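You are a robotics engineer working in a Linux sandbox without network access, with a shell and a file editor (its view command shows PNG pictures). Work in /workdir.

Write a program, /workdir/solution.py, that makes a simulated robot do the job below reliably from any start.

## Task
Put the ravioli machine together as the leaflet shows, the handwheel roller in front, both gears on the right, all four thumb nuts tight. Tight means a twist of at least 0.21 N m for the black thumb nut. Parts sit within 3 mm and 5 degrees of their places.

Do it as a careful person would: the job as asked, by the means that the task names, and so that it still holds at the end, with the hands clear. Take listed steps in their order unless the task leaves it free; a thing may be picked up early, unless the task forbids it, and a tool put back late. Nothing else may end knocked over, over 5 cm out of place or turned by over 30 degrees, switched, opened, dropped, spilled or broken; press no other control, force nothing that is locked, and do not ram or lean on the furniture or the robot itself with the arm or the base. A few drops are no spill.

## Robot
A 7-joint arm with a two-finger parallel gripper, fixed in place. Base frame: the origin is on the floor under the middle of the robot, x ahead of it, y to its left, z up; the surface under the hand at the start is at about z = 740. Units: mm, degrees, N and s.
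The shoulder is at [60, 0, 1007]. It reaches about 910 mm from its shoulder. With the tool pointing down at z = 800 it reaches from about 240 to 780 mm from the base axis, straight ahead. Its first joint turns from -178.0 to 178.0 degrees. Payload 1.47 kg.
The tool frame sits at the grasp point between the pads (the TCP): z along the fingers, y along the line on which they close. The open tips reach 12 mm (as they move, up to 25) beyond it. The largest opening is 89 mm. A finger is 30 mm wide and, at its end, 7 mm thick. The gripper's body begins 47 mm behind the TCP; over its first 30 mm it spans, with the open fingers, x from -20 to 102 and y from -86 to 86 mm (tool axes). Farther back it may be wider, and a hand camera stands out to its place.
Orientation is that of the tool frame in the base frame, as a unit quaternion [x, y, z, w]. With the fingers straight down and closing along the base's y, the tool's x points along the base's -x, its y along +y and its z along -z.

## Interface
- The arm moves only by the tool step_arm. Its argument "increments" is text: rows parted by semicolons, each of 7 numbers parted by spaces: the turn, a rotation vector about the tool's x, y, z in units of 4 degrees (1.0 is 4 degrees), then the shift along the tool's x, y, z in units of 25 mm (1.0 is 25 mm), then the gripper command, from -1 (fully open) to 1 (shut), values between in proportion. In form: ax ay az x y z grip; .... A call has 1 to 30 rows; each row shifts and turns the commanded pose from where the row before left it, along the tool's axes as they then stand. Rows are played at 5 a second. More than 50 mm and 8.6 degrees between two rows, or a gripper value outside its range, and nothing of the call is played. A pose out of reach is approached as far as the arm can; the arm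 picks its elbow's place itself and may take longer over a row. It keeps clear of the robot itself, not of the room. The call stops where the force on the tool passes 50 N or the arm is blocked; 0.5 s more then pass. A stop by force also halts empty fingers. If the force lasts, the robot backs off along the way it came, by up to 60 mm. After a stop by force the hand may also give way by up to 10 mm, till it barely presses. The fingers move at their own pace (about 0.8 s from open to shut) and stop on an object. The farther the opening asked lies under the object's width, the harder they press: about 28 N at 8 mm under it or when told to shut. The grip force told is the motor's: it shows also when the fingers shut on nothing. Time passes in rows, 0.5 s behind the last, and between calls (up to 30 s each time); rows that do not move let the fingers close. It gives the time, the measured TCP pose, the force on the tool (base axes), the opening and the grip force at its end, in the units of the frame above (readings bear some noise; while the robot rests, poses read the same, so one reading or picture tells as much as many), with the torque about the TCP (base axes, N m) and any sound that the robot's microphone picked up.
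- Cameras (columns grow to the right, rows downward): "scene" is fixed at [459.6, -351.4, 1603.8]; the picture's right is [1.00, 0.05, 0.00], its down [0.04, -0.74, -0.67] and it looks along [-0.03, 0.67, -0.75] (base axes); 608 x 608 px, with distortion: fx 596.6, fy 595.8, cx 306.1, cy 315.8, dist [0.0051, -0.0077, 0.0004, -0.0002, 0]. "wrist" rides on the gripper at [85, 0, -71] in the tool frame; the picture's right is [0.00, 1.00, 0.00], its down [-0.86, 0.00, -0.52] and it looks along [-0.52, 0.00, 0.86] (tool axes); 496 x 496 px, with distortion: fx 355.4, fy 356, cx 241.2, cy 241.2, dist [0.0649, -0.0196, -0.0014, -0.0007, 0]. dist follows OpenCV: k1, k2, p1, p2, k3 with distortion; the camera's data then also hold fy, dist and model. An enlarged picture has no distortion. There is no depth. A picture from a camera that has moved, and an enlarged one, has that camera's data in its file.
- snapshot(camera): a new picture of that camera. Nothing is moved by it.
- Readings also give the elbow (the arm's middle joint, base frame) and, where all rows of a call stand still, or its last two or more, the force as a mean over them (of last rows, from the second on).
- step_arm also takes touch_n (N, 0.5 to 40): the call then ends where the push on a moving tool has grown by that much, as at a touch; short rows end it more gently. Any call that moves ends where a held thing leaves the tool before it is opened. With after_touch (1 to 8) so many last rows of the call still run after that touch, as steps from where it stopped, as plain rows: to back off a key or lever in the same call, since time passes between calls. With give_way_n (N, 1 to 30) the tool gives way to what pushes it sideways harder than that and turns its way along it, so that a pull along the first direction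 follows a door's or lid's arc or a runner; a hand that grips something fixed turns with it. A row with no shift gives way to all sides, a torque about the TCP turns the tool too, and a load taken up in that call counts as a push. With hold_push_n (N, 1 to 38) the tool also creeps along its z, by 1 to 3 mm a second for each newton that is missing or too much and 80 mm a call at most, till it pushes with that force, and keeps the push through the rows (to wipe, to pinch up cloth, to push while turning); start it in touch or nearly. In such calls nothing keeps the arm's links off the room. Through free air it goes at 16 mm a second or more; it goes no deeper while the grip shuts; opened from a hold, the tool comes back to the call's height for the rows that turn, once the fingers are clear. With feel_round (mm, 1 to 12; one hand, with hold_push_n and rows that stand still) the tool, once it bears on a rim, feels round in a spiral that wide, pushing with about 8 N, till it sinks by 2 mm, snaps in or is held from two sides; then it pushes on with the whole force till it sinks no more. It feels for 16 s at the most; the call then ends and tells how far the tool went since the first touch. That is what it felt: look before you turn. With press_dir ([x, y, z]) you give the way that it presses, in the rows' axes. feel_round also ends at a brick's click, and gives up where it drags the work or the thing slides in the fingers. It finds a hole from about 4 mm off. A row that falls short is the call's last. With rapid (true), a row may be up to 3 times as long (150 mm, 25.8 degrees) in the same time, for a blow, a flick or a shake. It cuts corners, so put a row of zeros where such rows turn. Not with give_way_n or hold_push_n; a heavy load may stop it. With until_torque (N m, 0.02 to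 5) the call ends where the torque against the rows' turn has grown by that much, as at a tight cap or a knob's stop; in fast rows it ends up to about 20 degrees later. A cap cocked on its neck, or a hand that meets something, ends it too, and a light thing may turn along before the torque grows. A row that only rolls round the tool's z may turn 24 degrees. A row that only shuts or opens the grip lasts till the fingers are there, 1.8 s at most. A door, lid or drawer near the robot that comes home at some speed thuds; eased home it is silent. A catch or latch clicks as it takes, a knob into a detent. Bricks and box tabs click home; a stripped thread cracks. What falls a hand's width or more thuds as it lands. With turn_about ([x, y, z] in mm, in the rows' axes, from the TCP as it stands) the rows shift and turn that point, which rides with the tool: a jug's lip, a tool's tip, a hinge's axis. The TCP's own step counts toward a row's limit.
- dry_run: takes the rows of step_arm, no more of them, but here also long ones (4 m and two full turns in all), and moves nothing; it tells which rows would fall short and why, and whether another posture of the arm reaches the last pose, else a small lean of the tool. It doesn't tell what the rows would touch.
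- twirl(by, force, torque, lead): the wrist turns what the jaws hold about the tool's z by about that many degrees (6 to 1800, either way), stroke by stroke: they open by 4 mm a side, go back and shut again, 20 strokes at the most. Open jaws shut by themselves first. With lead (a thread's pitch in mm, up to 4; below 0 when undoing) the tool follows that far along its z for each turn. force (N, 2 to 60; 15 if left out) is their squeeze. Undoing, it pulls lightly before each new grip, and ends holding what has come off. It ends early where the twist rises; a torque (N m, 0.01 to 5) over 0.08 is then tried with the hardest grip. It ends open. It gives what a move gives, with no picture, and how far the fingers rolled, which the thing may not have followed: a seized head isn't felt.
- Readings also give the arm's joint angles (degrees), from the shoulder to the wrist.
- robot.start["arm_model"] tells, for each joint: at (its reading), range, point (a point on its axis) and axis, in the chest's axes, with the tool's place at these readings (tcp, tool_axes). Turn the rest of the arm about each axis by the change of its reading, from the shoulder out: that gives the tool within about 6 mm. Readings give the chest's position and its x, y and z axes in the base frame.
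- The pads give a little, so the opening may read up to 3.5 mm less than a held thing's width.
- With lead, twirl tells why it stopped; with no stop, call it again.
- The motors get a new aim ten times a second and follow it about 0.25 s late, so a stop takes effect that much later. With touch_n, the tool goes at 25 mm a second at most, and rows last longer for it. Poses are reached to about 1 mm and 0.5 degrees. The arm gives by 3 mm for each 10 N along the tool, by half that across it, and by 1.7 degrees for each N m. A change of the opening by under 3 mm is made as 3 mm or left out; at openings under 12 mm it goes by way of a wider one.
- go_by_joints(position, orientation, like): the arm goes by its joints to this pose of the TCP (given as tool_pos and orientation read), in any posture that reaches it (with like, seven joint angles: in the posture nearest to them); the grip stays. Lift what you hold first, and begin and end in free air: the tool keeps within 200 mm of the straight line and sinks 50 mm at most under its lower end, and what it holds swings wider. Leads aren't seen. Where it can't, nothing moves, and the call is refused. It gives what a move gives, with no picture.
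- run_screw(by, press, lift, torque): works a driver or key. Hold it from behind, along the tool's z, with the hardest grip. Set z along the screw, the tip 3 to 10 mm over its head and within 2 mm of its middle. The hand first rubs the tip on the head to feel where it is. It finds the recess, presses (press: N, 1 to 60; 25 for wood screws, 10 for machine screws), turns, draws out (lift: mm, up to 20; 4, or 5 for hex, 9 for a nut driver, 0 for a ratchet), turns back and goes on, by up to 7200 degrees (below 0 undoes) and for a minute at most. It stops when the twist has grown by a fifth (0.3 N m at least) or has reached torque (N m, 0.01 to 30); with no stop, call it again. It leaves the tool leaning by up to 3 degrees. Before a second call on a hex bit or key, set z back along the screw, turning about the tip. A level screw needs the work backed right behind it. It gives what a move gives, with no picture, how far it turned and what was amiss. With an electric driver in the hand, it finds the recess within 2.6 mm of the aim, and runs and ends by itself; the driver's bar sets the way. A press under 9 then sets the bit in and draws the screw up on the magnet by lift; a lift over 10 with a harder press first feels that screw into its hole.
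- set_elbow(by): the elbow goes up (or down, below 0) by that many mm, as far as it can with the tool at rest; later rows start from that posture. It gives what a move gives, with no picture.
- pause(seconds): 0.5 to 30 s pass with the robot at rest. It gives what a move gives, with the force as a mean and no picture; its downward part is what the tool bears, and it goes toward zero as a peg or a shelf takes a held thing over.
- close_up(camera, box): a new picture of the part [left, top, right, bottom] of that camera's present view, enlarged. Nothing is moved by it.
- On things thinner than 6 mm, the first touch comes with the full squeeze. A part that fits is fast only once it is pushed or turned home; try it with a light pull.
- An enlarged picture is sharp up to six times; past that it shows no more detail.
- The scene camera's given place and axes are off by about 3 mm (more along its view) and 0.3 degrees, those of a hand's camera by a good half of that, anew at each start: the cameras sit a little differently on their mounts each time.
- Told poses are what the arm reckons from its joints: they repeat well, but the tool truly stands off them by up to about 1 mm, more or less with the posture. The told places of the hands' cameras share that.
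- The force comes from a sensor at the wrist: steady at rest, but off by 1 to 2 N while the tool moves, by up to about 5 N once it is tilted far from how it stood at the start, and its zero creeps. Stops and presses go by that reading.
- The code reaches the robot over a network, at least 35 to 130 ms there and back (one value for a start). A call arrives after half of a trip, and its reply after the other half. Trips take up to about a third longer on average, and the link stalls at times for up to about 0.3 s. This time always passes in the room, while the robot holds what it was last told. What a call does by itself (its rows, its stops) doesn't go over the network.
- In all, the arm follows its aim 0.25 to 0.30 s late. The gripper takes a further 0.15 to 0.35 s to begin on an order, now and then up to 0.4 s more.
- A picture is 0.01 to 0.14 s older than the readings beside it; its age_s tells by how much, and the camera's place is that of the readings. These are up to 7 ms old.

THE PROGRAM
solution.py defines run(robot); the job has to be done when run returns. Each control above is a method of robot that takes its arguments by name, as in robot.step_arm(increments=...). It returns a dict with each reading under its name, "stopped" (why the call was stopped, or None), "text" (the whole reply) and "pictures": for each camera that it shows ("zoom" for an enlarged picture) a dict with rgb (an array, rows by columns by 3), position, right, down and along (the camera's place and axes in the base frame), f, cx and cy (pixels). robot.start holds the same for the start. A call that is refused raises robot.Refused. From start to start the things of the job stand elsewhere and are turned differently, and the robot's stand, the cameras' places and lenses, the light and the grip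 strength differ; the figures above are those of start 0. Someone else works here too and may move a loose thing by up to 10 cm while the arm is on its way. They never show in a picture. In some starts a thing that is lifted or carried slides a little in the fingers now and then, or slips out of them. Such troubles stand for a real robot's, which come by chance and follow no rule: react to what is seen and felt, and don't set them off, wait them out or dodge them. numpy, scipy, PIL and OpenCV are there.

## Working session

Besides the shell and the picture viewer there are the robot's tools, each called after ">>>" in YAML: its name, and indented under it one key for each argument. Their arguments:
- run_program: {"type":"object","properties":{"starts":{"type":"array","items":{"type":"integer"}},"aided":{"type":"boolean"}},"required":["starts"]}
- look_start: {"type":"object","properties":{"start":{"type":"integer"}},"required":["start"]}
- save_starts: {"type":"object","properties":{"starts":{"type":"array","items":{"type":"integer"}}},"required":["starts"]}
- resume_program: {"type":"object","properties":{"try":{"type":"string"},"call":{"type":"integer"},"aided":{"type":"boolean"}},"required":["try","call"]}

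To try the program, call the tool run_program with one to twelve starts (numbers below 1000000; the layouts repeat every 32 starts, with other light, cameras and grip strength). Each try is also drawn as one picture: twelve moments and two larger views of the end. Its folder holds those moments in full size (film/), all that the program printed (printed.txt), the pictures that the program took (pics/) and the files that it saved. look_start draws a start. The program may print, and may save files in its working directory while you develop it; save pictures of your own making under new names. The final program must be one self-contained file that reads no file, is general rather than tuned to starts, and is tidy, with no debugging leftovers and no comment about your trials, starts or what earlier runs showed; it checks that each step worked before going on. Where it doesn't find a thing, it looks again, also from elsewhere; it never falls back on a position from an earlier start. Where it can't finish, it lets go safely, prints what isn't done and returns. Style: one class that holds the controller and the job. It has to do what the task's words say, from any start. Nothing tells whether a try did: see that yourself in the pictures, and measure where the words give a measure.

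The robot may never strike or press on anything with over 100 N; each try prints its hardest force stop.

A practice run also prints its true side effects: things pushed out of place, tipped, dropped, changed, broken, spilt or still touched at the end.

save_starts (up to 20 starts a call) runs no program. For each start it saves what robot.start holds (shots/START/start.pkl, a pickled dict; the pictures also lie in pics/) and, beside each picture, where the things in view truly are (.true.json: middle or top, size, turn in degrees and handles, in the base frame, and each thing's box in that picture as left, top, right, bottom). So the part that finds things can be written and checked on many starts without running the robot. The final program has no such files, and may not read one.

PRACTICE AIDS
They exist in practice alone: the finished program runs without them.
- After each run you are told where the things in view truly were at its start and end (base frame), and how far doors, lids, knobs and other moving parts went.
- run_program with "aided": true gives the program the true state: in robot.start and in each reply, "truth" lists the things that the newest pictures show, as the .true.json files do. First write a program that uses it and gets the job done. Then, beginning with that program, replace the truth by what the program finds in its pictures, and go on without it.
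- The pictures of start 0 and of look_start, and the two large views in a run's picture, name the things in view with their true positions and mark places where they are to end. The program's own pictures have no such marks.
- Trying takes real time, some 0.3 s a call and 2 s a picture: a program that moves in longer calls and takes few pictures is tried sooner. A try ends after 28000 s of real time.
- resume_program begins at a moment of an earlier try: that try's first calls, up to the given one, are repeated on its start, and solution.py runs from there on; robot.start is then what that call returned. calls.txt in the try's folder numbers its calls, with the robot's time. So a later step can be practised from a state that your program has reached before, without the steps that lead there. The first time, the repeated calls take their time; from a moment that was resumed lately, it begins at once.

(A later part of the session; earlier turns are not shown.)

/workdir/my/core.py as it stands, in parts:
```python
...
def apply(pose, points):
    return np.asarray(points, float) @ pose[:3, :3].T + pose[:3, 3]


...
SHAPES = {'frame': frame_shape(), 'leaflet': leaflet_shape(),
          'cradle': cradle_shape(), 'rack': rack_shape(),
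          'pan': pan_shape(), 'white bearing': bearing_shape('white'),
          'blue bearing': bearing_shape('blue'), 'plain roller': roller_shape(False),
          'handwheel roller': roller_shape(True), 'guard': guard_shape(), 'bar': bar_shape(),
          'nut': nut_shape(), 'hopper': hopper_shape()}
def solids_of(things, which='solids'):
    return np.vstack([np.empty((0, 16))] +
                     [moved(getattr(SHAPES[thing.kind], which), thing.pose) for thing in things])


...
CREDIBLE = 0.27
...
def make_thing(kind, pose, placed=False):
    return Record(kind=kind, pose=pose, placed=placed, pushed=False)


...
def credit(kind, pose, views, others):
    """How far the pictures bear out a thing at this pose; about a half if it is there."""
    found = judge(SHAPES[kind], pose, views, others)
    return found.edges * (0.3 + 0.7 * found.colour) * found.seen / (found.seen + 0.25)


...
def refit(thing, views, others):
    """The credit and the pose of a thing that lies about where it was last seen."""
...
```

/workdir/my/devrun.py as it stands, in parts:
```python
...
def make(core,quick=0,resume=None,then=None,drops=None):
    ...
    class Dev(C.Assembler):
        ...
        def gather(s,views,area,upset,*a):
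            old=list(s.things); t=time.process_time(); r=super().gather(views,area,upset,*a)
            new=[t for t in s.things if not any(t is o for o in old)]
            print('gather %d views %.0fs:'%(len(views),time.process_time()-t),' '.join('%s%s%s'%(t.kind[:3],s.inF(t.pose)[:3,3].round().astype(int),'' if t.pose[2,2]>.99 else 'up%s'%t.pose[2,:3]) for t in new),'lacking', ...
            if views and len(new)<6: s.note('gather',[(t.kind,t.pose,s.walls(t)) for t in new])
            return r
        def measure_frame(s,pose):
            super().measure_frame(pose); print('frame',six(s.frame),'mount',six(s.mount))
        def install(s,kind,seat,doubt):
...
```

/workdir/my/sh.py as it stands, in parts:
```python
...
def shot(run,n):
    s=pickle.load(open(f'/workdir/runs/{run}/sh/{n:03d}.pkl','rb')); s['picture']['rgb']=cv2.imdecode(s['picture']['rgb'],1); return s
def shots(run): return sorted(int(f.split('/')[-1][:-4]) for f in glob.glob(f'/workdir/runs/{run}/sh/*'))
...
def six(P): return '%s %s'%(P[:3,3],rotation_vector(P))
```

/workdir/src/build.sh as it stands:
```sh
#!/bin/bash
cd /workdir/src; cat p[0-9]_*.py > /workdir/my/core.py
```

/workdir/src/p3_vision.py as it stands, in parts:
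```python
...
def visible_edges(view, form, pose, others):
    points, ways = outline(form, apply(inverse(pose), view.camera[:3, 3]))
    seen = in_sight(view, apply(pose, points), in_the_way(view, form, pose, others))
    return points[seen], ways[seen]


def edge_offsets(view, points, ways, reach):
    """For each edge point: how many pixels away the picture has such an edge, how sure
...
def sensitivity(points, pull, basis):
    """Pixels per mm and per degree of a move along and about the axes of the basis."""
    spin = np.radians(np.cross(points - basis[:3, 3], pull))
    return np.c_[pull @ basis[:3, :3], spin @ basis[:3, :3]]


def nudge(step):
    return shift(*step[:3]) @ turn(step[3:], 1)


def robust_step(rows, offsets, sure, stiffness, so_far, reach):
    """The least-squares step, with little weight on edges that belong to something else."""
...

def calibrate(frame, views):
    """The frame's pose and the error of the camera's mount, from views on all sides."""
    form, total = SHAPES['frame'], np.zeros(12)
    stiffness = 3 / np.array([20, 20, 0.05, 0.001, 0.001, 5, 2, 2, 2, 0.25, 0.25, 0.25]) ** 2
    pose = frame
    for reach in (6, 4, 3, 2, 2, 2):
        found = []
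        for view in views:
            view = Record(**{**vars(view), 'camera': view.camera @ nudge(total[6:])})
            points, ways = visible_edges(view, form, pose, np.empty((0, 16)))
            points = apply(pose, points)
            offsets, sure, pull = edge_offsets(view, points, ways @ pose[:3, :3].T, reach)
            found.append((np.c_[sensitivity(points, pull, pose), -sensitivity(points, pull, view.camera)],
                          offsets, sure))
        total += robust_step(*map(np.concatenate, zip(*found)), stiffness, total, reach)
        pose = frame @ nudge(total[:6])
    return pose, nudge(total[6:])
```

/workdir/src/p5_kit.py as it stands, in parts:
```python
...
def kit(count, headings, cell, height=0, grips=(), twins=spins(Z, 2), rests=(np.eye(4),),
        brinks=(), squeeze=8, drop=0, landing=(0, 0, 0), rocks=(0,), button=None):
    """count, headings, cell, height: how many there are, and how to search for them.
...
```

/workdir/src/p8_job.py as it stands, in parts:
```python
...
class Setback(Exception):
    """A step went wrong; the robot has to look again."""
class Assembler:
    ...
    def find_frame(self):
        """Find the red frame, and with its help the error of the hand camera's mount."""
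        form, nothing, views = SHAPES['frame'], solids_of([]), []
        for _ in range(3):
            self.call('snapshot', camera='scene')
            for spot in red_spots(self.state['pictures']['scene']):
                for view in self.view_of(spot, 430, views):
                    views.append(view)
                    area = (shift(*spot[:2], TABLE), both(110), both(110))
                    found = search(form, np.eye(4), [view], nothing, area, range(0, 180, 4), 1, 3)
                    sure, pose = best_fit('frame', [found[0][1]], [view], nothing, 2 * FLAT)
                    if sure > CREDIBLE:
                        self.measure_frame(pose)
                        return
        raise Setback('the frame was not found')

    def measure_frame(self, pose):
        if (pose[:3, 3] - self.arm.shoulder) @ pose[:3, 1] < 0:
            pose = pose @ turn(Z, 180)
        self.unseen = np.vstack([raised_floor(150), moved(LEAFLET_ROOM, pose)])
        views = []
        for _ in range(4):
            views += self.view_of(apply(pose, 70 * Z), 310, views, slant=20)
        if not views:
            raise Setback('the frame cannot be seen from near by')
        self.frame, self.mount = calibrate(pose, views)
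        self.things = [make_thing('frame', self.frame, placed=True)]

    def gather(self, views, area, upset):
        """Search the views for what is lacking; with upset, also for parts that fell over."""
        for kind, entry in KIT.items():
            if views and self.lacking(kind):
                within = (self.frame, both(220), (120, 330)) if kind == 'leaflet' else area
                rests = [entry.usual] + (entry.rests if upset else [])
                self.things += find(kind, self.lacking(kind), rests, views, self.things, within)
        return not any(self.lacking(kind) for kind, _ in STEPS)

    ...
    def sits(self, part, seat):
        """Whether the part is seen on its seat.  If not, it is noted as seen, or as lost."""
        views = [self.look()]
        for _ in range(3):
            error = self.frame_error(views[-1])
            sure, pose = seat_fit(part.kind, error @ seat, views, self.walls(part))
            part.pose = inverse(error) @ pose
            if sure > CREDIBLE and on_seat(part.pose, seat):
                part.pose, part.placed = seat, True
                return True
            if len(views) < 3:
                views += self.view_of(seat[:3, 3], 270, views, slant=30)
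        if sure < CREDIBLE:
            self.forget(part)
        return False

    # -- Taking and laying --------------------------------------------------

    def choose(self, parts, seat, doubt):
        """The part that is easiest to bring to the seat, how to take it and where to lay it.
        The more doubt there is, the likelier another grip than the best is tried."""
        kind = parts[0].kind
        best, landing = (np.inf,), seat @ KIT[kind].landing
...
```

View /tmp/m.png

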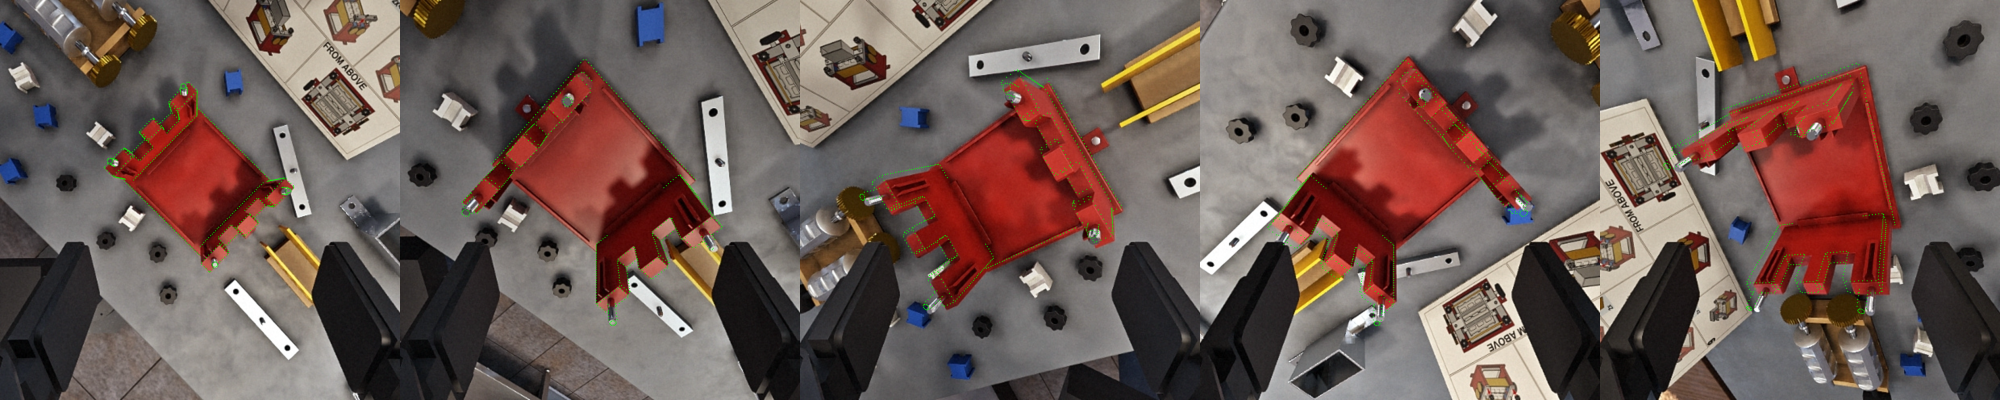

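```bash
cd /workdir/src; python3 - <<'E'
s=open('p3_vision.py').read()
old=s[s.index("def calibrate(frame, views):"):]
new='''def calibrate(views, sightings):
    """The frame's pose and the error of the camera's mount, from views on all sides and the
    pose that the frame seems to have in each."""
    form, total, pose = SHAPES['frame'], np.zeros(12), sightings[0]
    stiffness = 3 / np.array([20, 20, 0.05, 0.001, 0.001, 5, 2, 2, 3, 0.25, 0.25, 0.25]) ** 2
    for reach in (40, 6, 4, 3, 2, 2, 2):
        found = []
        for view, sighting in zip(views, sightings):
            view = Record(**{**vars(view), 'camera': view.camera @ nudge(total[6:])})
            local, ways = visible_edges(view, form, pose, solids_of([]))
            points = apply(pose, local)
            offsets, sure, pull = edge_offsets(view, points, ways @ pose[:3, :3].T, reach)
            if reach > 6:
                offsets = ((apply(sighting, local) - points) * pull).sum(1)
            rows = np.c_[sensitivity(points, pull, pose), -sensitivity(points, pull, view.camera)]
            found.append((rows, offsets, sure))
        total += robust_step(*map(np.concatenate, zip(*found)), stiffness, total, reach)
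        pose = sightings[0] @ nudge(total[:6])
    return pose, nudge(total[6:])
'''
s=s.replace(old,new); open('p3_vision.py','w').write(s)
s=open('p8_job.py').read()
s=s.replace('''                    if sure > CREDIBLE:
                        self.measure_frame(pose)
                        return''','''                    if sure > CREDIBLE and self.measure_frame(pose):
                        return''')
old=s[s.index("        if not views:\n            raise Setback('the frame cannot"):s.index("    def gather(self")]
new='''        if len(views) < 3:
            return False
        sightings = [refit(make_thing('frame', pose), [view], solids_of([]))[1] for view in views]
        pose, mount = calibrate(views, sightings)
        for view in views:
            view.camera = view.camera @ mount
            if credit('frame', pose, [view], solids_of([])) < 1.3 * CREDIBLE:
                return False
        self.frame, self.mount, self.things = pose, mount, [make_thing('frame', pose, placed=True)]
        return True

'''
s=s.replace(old,new)
s=s.replace('''    def measure_frame(self, pose):
''','''    def measure_frame(self, pose):
        """Look at the frame from four sides; whether one pose of it agrees with all of them."""
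''')
open('p8_job.py','w').write(s)
s=open('../my/devrun.py').read()
s=s.replace("super().measure_frame(pose); print('frame',six(s.frame),'mount',six(s.mount))","r=super().measure_frame(pose); print('frame',six(s.frame) if r else 'Error','mount',six(s.mount)); return r")
open('../my/devrun.py','w').write(s)
s=open('p5_kit.py').read()
s=s.replace("KIT = {\n","KIT = {\n    'frame': kit(1, range(0, 180, 2), 3.0),\n")
open('p5_kit.py','w').write(s)
E
sh build.sh; cd ../my; cat > t34.py <<'E'
from sh import *
rng=np.random.default_rng(0)
for run in ('031_start41','030_start68','030_start70','030_start77'):
  N=shots(run)[:5]; F=shot(run,shots(run)[-1])['frame']; nothing=solids_of([])
  for k in range(4):
    E=nudge(rng.normal(size=6)*(3,3,4,.3,.3,.3)*(k>0)); V=[view(run,n,E) for n in N[1:]]; t=time.time()
    S=[refit(make_thing('frame',F),[v],nothing) for v in V]; P,M=calibrate(V,[s[1] for s in S])
    for v in V: v.camera=v.camera@M
    print(run,six(P),six(E@M),'err',E[:3,3],' '.join('%.2f/%.2f'%(s[0],credit('frame',P,[v],nothing)) for s,v in zip(S,V)),'%.1fs'%(time.time()-t))
E
python3 t34.py | sed 's/  */ /g'
```

```text
031_start41 [424.3 353.1 740. ] [ -0. -0. -44.9] [-2.3 0.3 -2. ] [ 0.1 -0.3 0.1] err [0. 0. 0.] 0.46/0.48 0.46/0.59 0.53/0.56 0.53/0.62 3.4s
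031_start41 [424.3 353.1 740. ] [ -0. -0. -45.] [-1.7 0.2 -2. ] [ 0.1 -0.4 0.2] err [ 3.9 2.8 -2.8] 0.48/0.48 0.57/0.59 0.47/0.56 0.60/0.62 3.3s
031_start41 [424.3 353.1 740. ] [ -0. -0. -44.6] [-3. -0.1 -2. ] [-0. -0.1 -0.1] err [-7. -0.7 -5. ] 0.47/0.48 0.50/0.58 0.47/0.56 0.51/0.63 3.3s
031_start41 [424.3 353.1 740. ] [ -0. -0. -45.1] [-1.8 1. -2.1] [ 0.2 -0.4 0.3] err [ 1.2 3.1 -0.5] 0.51/0.48 0.51/0.59 0.56/0.56 0.55/0.62 3.0s
030_start68 [459.5 317.8 740. ] [ -0. -0. -45.] [ 1.7 -0. -0.1] [0.1 0. 0.2] err [0. 0. 0.] 0.56/0.54 0.59/0.58 0.52/0.52 0.57/0.57 3.2s
030_start68 [459.4 317.8 740. ] [ -0. -0. -45.] [ 1.5 0.1 -0.1] [0.1 0.1 0.2] err [-3. -0.6 -0.6] 0.56/0.54 0.57/0.58 0.54/0.53 0.54/0.57 3.2s
030_start68 [459.5 317.8 740. ] [ -0. -0. -45.2] [ 2. 0.4 -0.1] [ 0.1 -0. 0.4] err [-2. -0.4 3.1] 0.43/0.54 0.45/0.58 0.37/0.52 0.53/0.56 3.1s
030_start68 [459.5 317.8 740. ] [ -0. -0. -45.3] [ 1.8 0.2 -0.1] [0.1 0. 0.4] err [4. 2.3 1.1] 0.55/0.54 0.54/0.58 0.52/0.53 0.40/0.56 3.3s
030_start70 [549.4 50.8 740. ] [ -0. 0. -89.9] [2.3 1.1 1.4] [-0.3 -0. 0. ] err [0. 0. 0.] 0.59/0.58 0.58/0.60 0.52/0.59 0.57/0.57 2.8s
030_start70 [549.5 50.8 740. ] [ -0. -0. -89.8] [2.1 1.4 1.4] [-0.3 -0. -0.1] err [-3.9 1.2 1.7] 0.45/0.58 0.56/0.60 0.41/0.59 0.46/0.57 2.6s
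030_start70 [549.5 50.8 740. ] [ -0. -0. -89.9] [2.2 0.9 1.4] [-0.4 -0. -0. ] err [-1.3 -3.5 7. ] 0.36/0.58 0.44/0.60 0.32/0.59 0.34/0.57 2.7s
030_start70 [549.5 50.8 740. ] [ -0. -0. -90.1] [2.8 0.8 1.3] [-0.4 -0.1 0.2] err [4.8 4. 2.5] 0.56/0.58 0.58/0.60 0.48/0.59 0.54/0.57 2.6s
030_start77 [389.1 389. 740. ] [ -0. -0. -44.8] [ 1.5 -2.2 1.5] [-0. 0. -0.1] err [0. 0. 0.] 0.56/0.56 0.54/0.57 0.50/0.54 0.45/0.50 3.4s
030_start77 [389. 389. 740.] [ -0. 0. -44.7] [ 1.4 -2.1 1.4] [-0. 0. -0.2] err [0.1 6. 0.8] 0.58/0.56 0.47/0.57 0.45/0.54 0.33/0.50 3.4s
030_start77 [389.1 389. 740. ] [ -0. 0. -45.] [ 1.9 -1.8 1.5] [ 0. -0. 0.1] err [-3.8 1.9 2.3] 0.55/0.56 0.55/0.58 0.50/0.54 0.48/0.49 3.4s
030_start77 [389.1 389. 740. ] [ -0. 0. -44.9] [ 1.6 -2. 1.5] [-0. -0. 0.] err [-0.9 4.7 -1.7] 0.49/0.58 0.42/0.58 0.40/0.54 0.33/0.50 3.4s
```

```bash
cd /workdir; ls; ls src my my/versions; wc -l src/*.py; ls runs | tail -30
```

```text
my
pics
runs
shots
solution.py
src
start0
my:
__pycache__
a.png
b.png
bar.pkl
bar.png
blue.pkl
blue.png
c.png
core.py
d.png
data.py
dev.py
devrun.py
dr
ex.py
f_frame.py
f_parts.py
fit.py
frame.pkl
frame2.pkl
guard.pkl
guard.png
guards.pkl
hopper.pkl
hopper.png
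leaf.py
lg
mock0.py
mock1.py
mont.py
mos.py
o1.txt
o2.txt
pan.pkl
pan.png
pp
sb
sc0.png
sc1.png
sc2.png
sc3.png
sh.py
stats.py
stub_solution.py
surv.py
t1.py
t10.py
t11.py
t12.py
t13.py
t14.py
t15.py
t16.py
t17.py
t18.py
t19.py
t2.py
t20.py
t21.py
t22.py
t23.py
t3.py
t30.py
t31.py
t32.py
t33.py
t34.py
t4.py
t5.py
t6.py
t7.py
t8.py
t9.py
things0.pkl
things1.pkl
things10.pkl
things11.pkl
things12.pkl
things13.pkl
things14.pkl
things15.pkl
things2.pkl
things3.pkl
things4.pkl
things5.pkl
things6.pkl
things7.pkl
things8.pkl
things9.pkl
versions
white.pkl
white.png

my/versions:
v1.py

src:
build.sh
p1_geometry.py
p2_shapes.py
p3_vision.py
p4_arm.py
p5_kit.py
p6_plan.py
p7_find.py
p8_job.py
  168 src/p1_geometry.py
  221 src/p2_shapes.py
  322 src/p3_vision.py
  109 src/p4_arm.py
  181 src/p5_kit.py
  216 src/p6_plan.py
  118 src/p7_find.py
  550 src/p8_job.py
 1885 total
022_start10
023_start10
024_start0
024_start10
024_start12
024_start2
025_start1
025_start15
025_start2
025_start3
026_start10
026_start12
026_start15
026_start2
027_start36
027_start37
027_start39
027_start40
028_start39
029_start38
029_start39
029_start41
029_start43
029_start45
029_start46
030_start41
030_start68
030_start70
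030_start77
031_start41
```

```bash
cd /workdir/src; cat p8_job.py | head -420
```

```text
# ---------------------------------------------------------------------------
# The job

WIDE = 88
TIGHT = 0.32
THREAD = 1.25
# Where to look for the parts, round by round, in the frame's axes.
SURVEY = [[(-440, 0), (-220, 0), (0, -110), (220, 0), (440, 0)],
          [(-330, 130), (0, 150), (330, 130), (330, -150), (-330, -150)],
          [(-550, -80), (-150, 100), (-100, -180), (150, 60), (550, -80)]]
DITHERS = [(0, 0), (0, 0), (0, 3), (0, -3)]


class Setback(Exception):
    """A step went wrong; the robot has to look again."""


class Assembler:
    """Keeps track of the things on the table and puts the machine together."""

    def __init__(self, robot):
        self.robot, self.state = robot, robot.start
        self.tool, self.arm = tool_pose(robot.start), make_arm(robot.start)
        self.camera = inverse(self.tool) @ camera_pose(robot.start['pictures']['wrist'])
        self.mount = np.eye(4)
        self.opening, self.squeeze = WIDE, 0
        self.frame, self.region, self.things = None, None, []
        self.unseen = raised_floor(280)
        self.held, self.in_hand, self.way_back = None, None, None
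        self.spot = self.tool[:3, 3]
        self.dice = np.random.default_rng(0)

    # -- Moving -------------------------------------------------------------

    def call(self, control, **arguments):
        """Work one of the robot's controls; why it stopped, if it did."""
        reply = getattr(self.robot, control)(**arguments)
        self.state = {**self.state, **reply}
        self.tool = tool_pose(self.state)
        stopped = reply.get('stopped') or ''
        if self.held:
            self.held.pose = self.tool @ self.in_hand
            self.spot = self.held.pose[:3, 3]
            empty = self.state['opening'] < self.opening - 0.6 * self.squeeze
            if empty or 'left the tool' in stopped:
                part, self.held = self.held, None
                self.opening, self.squeeze = self.opening - self.squeeze, 0
                self.forget(part)
                raise Setback(f'the {part.kind} slipped out of the fingers')
        return stopped

    def step(self, rows, **options):
        grip = max(1 - (self.opening - self.squeeze) / 44.4, -1)
        text = '; '.join(' '.join(f'{value:.4f}' for value in (*row, grip)) for row in rows)
        return self.call('step_arm', increments=text, **options)

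    def move(self, *goals, stride=25.0, touch=None):
        """Move in straight lines, stride mm a row; False if a touch ended that."""
        rows = []
        for start, goal in zip((self.tool, *goals), goals):
            change = inverse(start) @ goal
            way, spin = change[:3, 3], rotation_vector(change)
            count = int(max(np.linalg.norm(way) / stride, np.linalg.norm(spin) / 5)) + 1
            rows += [np.r_[spin / 4, way @ turn(spin, index / count)[:3, :3] / 25] / count
                     for index in range(count)]
        rows.append(np.zeros(6))
        for first in range(0, len(rows), 30):
            stopped = self.step(rows[first:first + 30], **({'touch_n': touch} if touch else {}))
            if touch and 'as much as was asked' in stopped:
                return False
            if stopped:
                raise Setback(stopped)
        return True

    def set_jaws(self, opening):
        if opening != self.opening or self.squeeze:
            self.held, self.opening, self.squeeze = None, opening, 0
            self.step([np.zeros(6)])

    def obstacles(self, without=None):
        things = [thing for thing in self.things if thing is not self.held and thing is not without]
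        column = rod((*self.arm.shoulder[:2], 0), self.arm.shoulder + 40 * Z, 75)
        return np.vstack([solids_of(things), self.unseen, column])

    def hull(self, opening):
        """Spheres on the hand and what it holds, few enough to check long ways."""
        centres, radii = hand_shape(opening).hull
        if self.held:
            more = SHAPES[self.held.kind].hull
            centres = np.vstack([centres, apply(self.in_hand, more[0])])
            radii = np.r_[radii, more[1]]
        return centres[::3], radii[::3]

    def travel(self, goal):
        """Go to the goal: out into free air, across by the joints, and in again."""
        distance, angle = apart(self.tool, goal)
        if distance > 15 or angle > 10:
            solids, hull = np.vstack([self.obstacles(), FLOOR]), self.hull(self.opening)
            way = way_between(self.arm, solids, hull, self.tool, goal, self.state['joint angles'])
            if not way:
                raise Setback('there is no free way for the hand')
            start, end = way
            if start.length:
                self.move(start.pose)
            self.swing(end.pose, end.joints)
            if not end.length:
                return
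        if not self.move(goal, touch=8):
            raise Setback('the hand met something on its way')

    def swing(self, pose, joints):
        """Go by the joints; in two halves, if the robot will not go all the way at once."""
        try:
            stopped = self.call('go_by_joints', position=pose[:3, 3].tolist(), like=joints.tolist(),
                                orientation=Rotation.from_matrix(pose[:3, :3]).as_quat().tolist())
        except self.robot.Refused as refusal:
            halfway = (joints + self.state['joint angles']) / 2
            if np.abs(joints - halfway).max() < 15:
                raise Setback(str(refusal)) from refusal
            self.swing(forward(self.arm, halfway[None])[0][0], halfway)
            self.swing(pose, joints)
        else:
            if stopped:
                raise Setback(stopped)

    # -- Looking ------------------------------------------------------------

    def look(self):
        self.call('snapshot', camera='wrist')
        picture = self.state['pictures']['wrist']
        fingers = hand_shape(max(round(self.state['opening']), 0)).solids[6:]
        return make_view(picture, camera_pose(picture) @ self.mount, moved(fingers, self.tool))

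    def view_of(self, point, distance, unlike=(), slant=0):
        """A picture of the point from this far, if possible from another side than those views.
        The list is empty if the camera cannot get there."""
        tilts, cameras = map(np.array, zip(*[
            (tilt, shift(*point) @ side @ turn(X, 180 + tilt) @ roll @ shift(z=-distance))
            for tilt in (0, 12, 24, 36, 48) for side in spins(Z, 8 if tilt else 1)
            for roll in spins(Z, 12)]))
        tools = cameras @ inverse(self.camera)
        joints = postures(self.arm, tools)
        cost = (strain(self.arm, joints) + np.abs(tilts - slant) / 12
                + np.nan_to_num(np.abs(joints - self.state['joint angles']).max(1)) / 150)
        for view in unlike:
            steps = inverse(view.camera) @ cameras
            cost += 3 * np.exp(-(np.linalg.norm(rotation_vector(steps), axis=1) / 60) ** 2)
            cost += 3 * np.exp(-(np.linalg.norm(steps[:, :3, 3], axis=1) / 120) ** 2)
        gaps = gaps_at(np.vstack([self.obstacles(), FLOOR]), self.hull(WIDE), tools)
        cost[gaps < FREE_AIR] = np.inf
        for index in np.argsort(cost)[:min(8, np.isfinite(cost).sum())]:
            with suppress(Setback):
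                self.travel(tools[index])
                self.set_jaws(WIDE)
                return [self.look()]
        return []

    def walls(self, without):
        return solids_of([thing for thing in self.things if thing is not without], 'walls')

    def forget(self, thing):
        self.things = [other for other in self.things if other is not thing]

    def lacking(self, kind):
        return KIT[kind].count - sum(thing.kind == kind for thing in self.things)

    def loose(self, kind):
        return [thing for thing in self.things if thing.kind == kind and not thing.placed]

    def find_frame(self):
        """Find the red frame, and with its help the error of the hand camera's mount."""
        form, nothing, views = SHAPES['frame'], solids_of([]), []
        for _ in range(3):
            self.call('snapshot', camera='scene')
            for spot in red_spots(self.state['pictures']['scene']):
                for view in self.view_of(spot, 430, views):
                    views.append(view)
                    area = (shift(*spot[:2], TABLE), both(110), both(110))
                    found = search(form, np.eye(4), [view], nothing, area, range(0, 180, 4), 1, 3)
                    sure, pose = best_fit('frame', [found[0][1]], [view], nothing, 2 * FLAT)
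                    if sure > CREDIBLE and self.measure_frame(pose):
                        return
        raise Setback('the frame was not found')

    def measure_frame(self, pose):
        """Look at the frame from four sides; whether one pose of it agrees with all of them."""
        if (pose[:3, 3] - self.arm.shoulder) @ pose[:3, 1] < 0:
            pose = pose @ turn(Z, 180)
        self.unseen = np.vstack([raised_floor(150), moved(LEAFLET_ROOM, pose)])
        views = []
        for _ in range(4):
            views += self.view_of(apply(pose, 70 * Z), 310, views, slant=20)
        if len(views) < 3:
            return False
        sightings = [refit(make_thing('frame', pose), [view], solids_of([]))[1] for view in views]
        pose, mount = calibrate(views, sightings)
        for view in views:
            view.camera = view.camera @ mount
            if credit('frame', pose, [view], solids_of([])) < 1.3 * CREDIBLE:
                return False
        self.frame, self.mount, self.things = pose, mount, [make_thing('frame', pose, placed=True)]
        return True

    def gather(self, views, area, upset):
        """Search the views for what is lacking; with upset, also for parts that fell over."""
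        for kind, entry in KIT.items():
            if views and self.lacking(kind):
                within = (self.frame, both(220), (120, 330)) if kind == 'leaflet' else area
                rests = [entry.usual] + (entry.rests if upset else [])
                self.things += find(kind, self.lacking(kind), rests, views, self.things, within)
        return not any(self.lacking(kind) for kind, _ in STEPS)

    def survey(self, upset=False):
        """Look the table over until all parts are known."""
        views = []
        for spots in SURVEY:
            for x, y in spots:
                views += self.view_of(apply(self.frame, (x, y, 0)), 430)
            if self.gather(views, (self.frame, both(680), (-270, 280)), upset):
                break
        self.unseen = moved(LEAFLET_ROOM, self.frame)[:self.lacking('leaflet')]

    def review(self, spot):
        """Look again at the things around this spot, and for what has gone from there."""
        spot, views = np.r_[spot[:2], TABLE + 10], []
        for reach, distance, slant in ((130, 330, 10), (220, 380, 25)):
            for _ in range(2):
                views += self.view_of(spot, distance, views, slant)
            for part in [thing for thing in self.things if not thing.placed]:
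                others = self.walls(part)
                if (np.linalg.norm(part.pose[:3, 3] - spot) < 160
                        and judge(SHAPES[part.kind], part.pose, views, others).seen > 0.6):
                    sure, part.pose = refit(part, views, others)
                    if sure < CREDIBLE:
                        self.forget(part)
            if self.gather(views, (shift(*spot[:2], TABLE), both(reach), both(reach)), True):
                return

    def frame_error(self, view):
        """How far the frame, seen from here, lies off where the arm reckons it to be."""
        seen = fit(SHAPES['frame'], self.frame, [view], self.walls(self.things[0]),
                   np.array([1, 1, 0.5, 0, 0, 0.2]), reaches=(4, 3, 2, 2))
        return seen @ inverse(self.frame)

    def sight_held(self, view):
        """See whether the part has slid down or turned between the pads."""
        kind, pose, others = self.held.kind, self.held.pose, self.walls(self.held)
        upright = turn(Y, np.degrees(np.arctan2(-self.tool[2, 0], -self.tool[2, 2])))
        pads = self.tool @ shift(z=18) @ upright
        size = np.abs(apply(inverse(pads) @ pose, SHAPES[kind].points)).max()
        slack = np.array([0.1, 0.1, 1, 0.1, 20 / size, 0.1])
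        slid = [raised(pads @ turn(Y, tilt / size) @ inverse(pads) @ pose, -sag)
                for sag in (-3, 0, 3, 6, 9) for tilt in (-180, 0, 180)]
        least = CREDIBLE / 2
        for starts in ([pose], slid):
            sure, seen = best_fit(kind, starts, [view], others, slack, pads)
            if sure > least:
                least, self.held.pose, self.in_hand = 1.3 * sure, seen, inverse(self.tool) @ seen

    def sits(self, part, seat):
        """Whether the part is seen on its seat.  If not, it is noted as seen, or as lost."""
        views = [self.look()]
        for _ in range(3):
            error = self.frame_error(views[-1])
            sure, pose = seat_fit(part.kind, error @ seat, views, self.walls(part))
            part.pose = inverse(error) @ pose
            if sure > CREDIBLE and on_seat(part.pose, seat):
                part.pose, part.placed = seat, True
                return True
            if len(views) < 3:
                views += self.view_of(seat[:3, 3], 270, views, slant=30)
        if sure < CREDIBLE:
            self.forget(part)
        return False

    # -- Taking and laying --------------------------------------------------

    def choose(self, parts, seat, doubt):
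        """The part that is easiest to bring to the seat, how to take it and where to lay it.
        The more doubt there is, the likelier another grip than the best is tried."""
        kind = parts[0].kind
        best, landing = (np.inf,), seat @ KIT[kind].landing
        for staged in (False, True):
            for part in parts:
                solids = self.obstacles(part)
                source = make_place(self.arm, kind, part.pose, rocks=KIT[kind].rocks)
                source.cost += doubt * self.dice.random(source.cost.shape)
                stages = stages_for(self.arm, solids, kind, self.region) if staged else []
                route = plan(self.arm, solids, source, stages,
                             make_place(self.arm, kind, landing, is_seat=True), best[0])
                if route[0] < best[0]:
                    best = (*route, part)
            if best[0] < 2 * REGRIP:
                break
        if np.isinf(best[0]):
            raise Setback(f'no {kind} lies where the hand can take it')
        return best[1:]

    def line_up(self, part, hold):
        """Stand off the part and look closely; False if it needs another hold after all.
        A guard is first seen from farther off, where both its ends show."""
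        part.pose, self.spot = hold.place, hold.place[:3, 3]
        views = self.view_of(self.spot, 340) if part.kind == 'guard' else []
        self.set_jaws(min(hold.opening, self.opening))
        self.travel(standoff(self.arm, hold.tool))
        self.set_jaws(hold.opening)
        views.append(self.look())
        pose = refit(part, views, self.walls(part))[1]
        if credit(part.kind, pose, views[-1:], self.walls(part)) < CREDIBLE:
            raise Setback(f'the {part.kind} is not where it was')
        hold.tool = pose @ inverse(part.pose) @ hold.tool
        distance, angle = apart(part.pose, pose)
        part.pose = hold.place = pose
        place = Record(kind=part.kind, pose=pose, is_seat=False)
        return (distance < 8 and angle < 9 and np.isfinite(
            check_hold(self.arm, self.obstacles(part), place, hold.grip, hold.tool)[0]))

    def take(self, part, hold):
        """Go in from the standoff and shut the fingers on the part."""
        outside = hold.tool @ shift(z=-apart(self.tool, hold.tool)[0])
        if not self.move(outside, hold.tool, touch=6):
            if apart(self.tool, hold.tool)[0] > 2.5:
                self.move(outside)
                raise Setback(f'the fingers met something at the {part.kind}')
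            self.move(self.tool @ shift(z=-0.5))
        x, _, z = (inverse(self.tool) @ hold.tool)[:3, 3]
        self.set_jaws(0)
        width, expected = self.state['opening'], hold.grip.width
        if not 0.5 * expected < width < expected + 4 or hold.grip.firm and width < expected - 4:
            self.set_jaws(hold.opening)
            self.move(outside)
            raise Setback(f'the fingers missed the {part.kind}')
        self.held, self.opening, self.way_back = part, round(width), hold
        self.squeeze, self.in_hand = self.opening, inverse(self.tool) @ part.pose
        if hold.grip.firm:
            self.squeeze = min(KIT[part.kind].squeeze, self.opening)
            self.in_hand = shift(x, 0, z) @ inverse(hold.grip.tool)

    def lift(self, part, hold):
        """Lift the part.  A guard that the pads hold aslant can jam in its rack; the rack is
        then set down a little nearer, where the hand can stand more upright."""
        if not self.move(raised(self.tool, LIFT), touch=20):
            raise Setback(f'the {part.kind} is caught')
        aslant = apart(hold.tool, hold.place @ hold.grip.tool)[1] > 3
        for rack in self.loose('rack') if aslant and part.kind == 'guard' else []:
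            views, along_with = [self.look()], part.pose @ inverse(hold.place) @ rack.pose
            stayed, came = (best_fit('rack', [pose], views, self.walls(rack), np.full(6, 3))[0]
                            for pose in (rack.pose, along_with))
            if came > max(stayed, CREDIBLE / 2):
                self.move(stepped_out(self.arm, self.tool, (-LIFT, 0, 20, 0)), stride=5, touch=6)
                self.let_go(hold.opening)
                raise Setback('the rack came up with the guard')

    def lower(self, above, goal, deepest):
        """Feel down to the goal, and round for the way in where the part bears on a rim."""
        self.move(above, deepest, stride=3, touch=6)
        for _ in range(2):
            if self.tool[2, 3] > goal[2, 3] + 4:
                self.step([np.zeros(6)] * 3, hold_push_n=8, feel_round=4,
                          press_dir=(-self.tool[2, :3]).tolist())
                too_deep = deepest[2, 3] - self.tool[2, 3]
                if too_deep > 1.5:
                    self.move(raised(self.tool, too_deep), stride=5)
        return self.tool[2, 3] <= goal[2, 3] + 4

    def lay(self, hold):
        """Carry the part to its place and set it down, still in the fingers."""
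        part, place, solids = self.held, hold.place, np.vstack([self.obstacles(), FLOOR])
        hover = max(free_height(solids, SHAPES[part.kind].hull, place, 11), hold.drop + 15)
        self.travel(raised(hold.tool, hover))
        self.squeeze = min(max(self.squeeze, 8), self.opening)
        for x, y in DITHERS:
            view = self.look()
            self.sight_held(view)
            error = self.frame_error(view) if hold.is_seat else np.eye(4)
            goal = shift(*self.frame[:3, :2] @ (x, y)) @ error @ place @ inverse(self.in_hand)
            sag = np.clip(goal[2, 3] - hold.tool[2, 3], 0, 10)
            above = raised(goal, hover - sag)
            if self.lower(above, raised(goal, hold.drop), raised(goal, (hold.drop or -1.5) - sag)):
                return place
            self.move(raised(self.tool, above[2, 3] - self.tool[2, 3]), stride=10)
        raise Setback(f'the {part.kind} does not go in')

    def let_go(self, opening):
        self.set_jaws(opening)
        self.back_off()

    def back_off(self):
        self.move(standoff(self.arm, self.tool), stride=15)

    def put_down(self):
        """Lay what the hand holds back where it was; failing that, on what is under it."""
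        part = self.held
        try:
            part.pose = self.lay(self.way_back)
        except Setback:
            with suppress(Setback):
                if self.held:
                    self.move(raised(self.tool, TABLE - self.tool[2, 3]), stride=5, touch=6)
        self.let_go(self.way_back.opening)

    # -- The steps ----------------------------------------------------------

    def fingertip_at(self, tips, start, part, touch):
        """Bring the shut fingers straight down to a point of the part, from start mm over it."""
        self.set_jaws(0)
        tools = np.array([shift(*tips) @ turn(Z, rotation_vector(self.frame)[2] + heading)
                          @ turn(X, 180) @ shift(z=-fingertip(0)) for heading in (-90, 90)])
        cost = strain(self.arm, postures(self.arm, tools))
        cost[hand_gaps(self.obstacles(part), 0, tools) < LEAST_GAP] = np.inf
        if np.isinf(cost.min()):
            raise Setback(f'the fingers cannot get at the {part.kind}')
        self.travel(raised(tools[cost.argmin()], start))
        self.move(tools[cost.argmin()], stride=3, touch=touch)

    def over_pan(self, y):
        """The tool's pose with the fingertips inside the pan, clear of its floor."""
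        return shift(*apply(self.frame, (0, y, 20 + fingertip(0))) - self.tool[:3, 3]) @ self.tool
```

```bash
cd /workdir/src; cat p8_job.py | sed -n 420,560p; cat p7_find.py
```

```text
        return shift(*apply(self.frame, (0, y, 20 + fingertip(0))) - self.tool[:3, 3]) @ self.tool

    def jiggle_pan(self, y):
        """Press on the pan's floor and drag it to and fro, so that it drops between its rails;
        whether the floor is felt to be down."""
        self.move(self.over_pan(y), stride=10)
        self.move(raised(self.tool, -12), stride=3, touch=3)
        across = np.r_[0, 0, 0, self.frame[:3, 0] @ self.tool[:3, :3] / 25]
        self.step(np.outer((0, 0, 2, 1.5, 0, -2, -3, -2, 0, 2, 0.5, 0), across), hold_push_n=5)
        floor = self.tool[2, 3] - fingertip(0) - TABLE
        self.move(raised(self.tool, 8), stride=5)
        return floor < 13.3

    def push_home(self, part, seat):
        """With a fingertip: the pan slides in from the front, all else goes down."""
        if part.kind == 'pan':
            self.fingertip_at(apply(self.frame, (0, 22, 20)), 25, part, 8)
            for _ in range(3):
                self.jiggle_pan(22)
                self.move(self.over_pan(56.5), stride=4, touch=8)
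                if self.jiggle_pan(-25):
                    break
            self.move(raised(self.tool, 150))
        else:
            high = part.pose[2, 3] - seat[2, 3]
            self.fingertip_at(apply(seat, KIT[part.kind].button), high + 15, part, 15)
            self.back_off()

    def tighten(self):
        """Turn the nut in the fingers until it no longer yields to the twist."""
        self.held, self.opening, self.squeeze = None, self.opening + 8, 0
        for _ in range(7):
            self.call('twirl', by=1800, force=15, torque=TIGHT, lead=THREAD)
            if 'rose to the torque' in self.state['text'] and self.state['fingers rolled'] < 30:
                return True
        return False

    def install(self, kind, seat, doubt):
        """One go at bringing a part to this seat; whether it now sits there."""
        if not self.loose(kind):
            self.survey(upset=True)
        there = [part for part in self.loose(kind) if over_seat(part.pose, seat)]
        if there and not there[0].pushed and (kind == 'pan' or KIT[kind].button):
            there[0].pushed = True
            self.push_home(there[0], seat)
            return self.sits(there[0], seat)
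        if not self.loose(kind):
            raise Setback(f'a {kind} is missing')
        taking, laying, part = self.choose(there or self.loose(kind), seat, doubt)
        if not self.line_up(part, taking):
            return False
        self.take(part, taking)
        if not (kind == 'nut' and laying.is_seat and over_seat(part.pose, seat, 3)):
            self.lift(part, taking)
            part.pose, part.pushed = self.lay(laying), False
        slack = kind == 'nut' and laying.is_seat and not self.tighten()
        self.let_go(max(laying.opening, 43 * (kind == 'nut')))
        if not laying.is_seat:
            if part.pose[2, 2] < 0.9:
                self.forget(part)
                self.review(self.spot)
            return False
        if kind == 'pan':
            self.push_home(part, seat)
        if not self.sits(part, seat):
            raise Setback(f'the {kind} does not sit right')
        if slack:
            part.placed = False
            raise Setback('the nut is not tight yet')
        return True

    def recover(self, kind, seat):
        """Free the hand and find out how things lie now."""
        if self.held:
            with suppress(Setback):
                self.put_down()
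        if self.lacking(kind) and np.linalg.norm((self.spot - seat[:3, 3])[:2]) < 60:
            views = []
            for _ in range(2):
                views += self.view_of(seat[:3, 3], 270, views, slant=30)
            sure, pose = seat_fit(kind, seat, views, self.walls(None))
            if sure > CREDIBLE:
                self.things.append(make_thing(kind, pose))
        if not any(over_seat(part.pose, seat) for part in self.loose(kind)):
            self.review(self.spot)

    def fill(self, kind, seat):
        """Keep trying until a part of this kind sits on the seat."""
        for attempt in range(14):
            try:
                if self.install(kind, seat, max(attempt - 2, 0) / 2):
                    return
            except Setback as setback:
                print(f'Setback: {setback}.')
                self.recover(kind, seat)
        raise Setback(f'a {kind} could not be put in')

    def to_do(self):
        return [(kind, self.frame @ seat) for kind, seats in STEPS for seat in seats
                if not any(thing.placed and np.allclose(thing.pose, self.frame @ seat)
                           for thing in self.things)]

    def assemble(self):
        if self.region is None:
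            self.find_frame()
            self.survey()
            places = np.float32([thing.pose[:2, 3] for thing in self.things])
            self.region = cv2.convexHull(places)[:, 0]
        for kind, seat in self.to_do():
            self.fill(kind, seat)

    def finish(self):
        """Leave the hand empty and clear of everything, and tell how far the job got."""
        with suppress(Setback):
            if self.held:
                self.put_down()
        if self.frame is None:
            print('Not done: nothing has been put together.')
            return
        self.view_of(apply(self.frame, 100 * Z), 430)
        left = [kind for kind, _ in self.to_do()]
        print(f'Not done: {", ".join(left)}.' if left else 'The machine is put together.')


def run(robot):
    assembler = Assembler(robot)
    try:
        assembler.assemble()
    except Setback as setback:
        print(f'Giving up: {setback}.')
    assembler.finish()


# ---------------------------------------------------------------------------
# Finding things

FLAT = np.array([8, 8, 0, 0, 0, 10])
CREDIBLE = 0.27


def camera_pose(picture):
    return pose_of([picture['right'], picture['down'], picture['along']], picture['position'])


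def make_thing(kind, pose, placed=False):
    return Record(kind=kind, pose=pose, placed=placed, pushed=False)


def red_spots(picture):
    """Where the large red patches of a picture are, the largest first."""
    view = make_view(picture, camera_pose(picture), solids_of([]))
    red = cv2.morphologyEx(np.uint8(view.colours['red'] > 0.5), cv2.MORPH_OPEN, np.ones((3, 3)))
    _, _, sizes, centres = cv2.connectedComponentsWithStats(red)
    eye = view.camera[:3, 3]
    ways = [ray(view, centres[1 + index]) for index in np.argsort(-sizes[1:, 4])[:3]]
    return [eye + way * (TABLE + 50 - eye[2]) / way[2] for way in ways]


def credit(kind, pose, views, others):
    """How far the pictures bear out a thing at this pose; about a half if it is there."""
    found = judge(SHAPES[kind], pose, views, others)
    return found.edges * (0.3 + 0.7 * found.colour) * found.seen / (found.seen + 0.25)


def best_fit(kind, starts, views, others, slack, basis=None):
    """The credit and the pose of the best fit from these starts."""
    poses = [fit(SHAPES[kind], pose, views, others, slack, basis) for pose in starts]
    credits = [credit(kind, pose, views, others) for pose in poses]
    return max(credits), poses[np.argmax(credits)]


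def collides(kind, pose, things):
    """Whether a thing at this pose would be inside one of the others."""
    solids = solids_of([thing for thing in things if {thing.kind, kind} != {'guard', 'rack'}
                        and not ('cradle' in (thing.kind, kind) and 'roller' in thing.kind + kind)])
    alike = solids_of([thing for thing in things if thing.kind == kind])
    hull = SHAPES[kind].hull
    return gaps_at(solids, hull, [pose])[0] < -4 or gaps_at(alike, hull, [pose])[0] < 0.5


def find(kind, count, rests, views, things, area):
    """Up to count more things of a kind, lying in the area in one of these ways."""
    others, found = solids_of(things, 'walls'), []
    for rest in rests:
        headings = KIT[kind].headings
        if rest[2, 2] < 0.9:
            headings = range(0, 360, headings.step)
        for score, pose in search(SHAPES[kind], rest, views, others, area, headings, count + 8,
                                  KIT[kind].cell):
            sure, pose = best_fit(kind, [pose], views, others, FLAT)
            if sure > CREDIBLE:
                found.append((sure + 0.3 * score, pose))
    new = []
    for _, pose in sorted(found, key=lambda entry: -entry[0]):
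        if len(new) < count and not collides(kind, pose, things + new):
            new.append(make_thing(kind, pose))
    return new


def slid_along(pose, view, others):
    """An upright guard, moved lengthwise to where its top edge shows, by its colour or, in
    a glare, by its two sides.  What shows between the guard and the camera may be its end."""
    steps, slides = np.arange(-130.0, 130), np.arange(-50.0, 51)[:, None]
    top = apply(pose, steps[:, None] * X + 49.5 * Z)
    sides = [edge_offsets(view, top + 2 * side * pose[:3, 1], pose[:3, 0], 2) for side in SIDES]
    lined = np.min([sure * (np.abs(offsets) < 1.3) for offsets, sure, _ in sides], 0)
    tinted = pick(view.colours['wood'], project(view, top)[0][:, None])[:, 0]
    shows = (np.clip(2 * tinted + lined, 0, 1) - 0.5) * in_sight(view, top, others)
    eye = apply(inverse(pose), view.camera[:3, 3])[0]
    between = (steps - slides) * (steps - eye) < 0
    match = np.where(np.abs(steps - slides) < 76, shows, between * shows.clip(0))
    return pose @ shift(slides[(match - np.abs(slides) / 5000).sum(1).argmax(), 0])


def refit(thing, views, others):
    """The credit and the pose of a thing that lies about where it was last seen."""
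    origin = shift(*thing.pose[:2, 3], TABLE)
    entry = KIT[thing.kind]
    near = search(SHAPES[thing.kind], inverse(origin) @ thing.pose, views, others,
                  (origin, both(18), both(18)), entry.headings.step * np.arange(-4, 5), 2, 1.5)
    starts = [thing.pose] + [pose for _, pose in near]
    sure, pose = best_fit(thing.kind, starts, views, others, FLAT)
    if thing.kind == 'guard' and pose[2, 2] > 0.9:
        sure, pose = best_fit('guard', [slid_along(pose, views[0], others)], views, others, FLAT)
    return sure, min(pose @ entry.twins, key=lambda twin: apart(twin, thing.pose)[1])


def on_seat(pose, seat):
    return np.linalg.norm((pose - seat)[:3, 3]) < 2.5 and pose[2, 2] > np.cos(np.radians(3))


def over_seat(pose, seat, within=25):
    x, y, z = (pose - seat)[:3, 3]
    return np.hypot(x, y) < within and z > -5 and pose[2, 2] > 0.9


def seat_fit(kind, seat, views, others):
    """The credit and the pose of a part on its seat or, if that is clearly better, off it."""
    slack = np.array([0.15, 0.15, 1.5, 0.5, 0.5, 3])
    spots = [seat @ turn(Z, heading) for heading in (KIT[kind].headings if kind == 'nut' else [0])]
    sure, pose = best_fit(kind, spots, views, others, slack, seat)
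    offs = [shift(z=high) for high in (4, 8, 12, 17, 22, 28)]
    if kind == 'pan':
        offs = [shift(y=-out, z=high) for out in (4, 8, 14, 22) for high in (0, 4)]
    if len(views) > 1:
        slack = np.array([2, 2, 3, 3, 3, 3])
    more, other = best_fit(kind, [spot @ off for spot in spots for off in offs], views, others,
                           slack, seat)
    return (more, other) if more > 1.15 * sure else (sure, pose)
```

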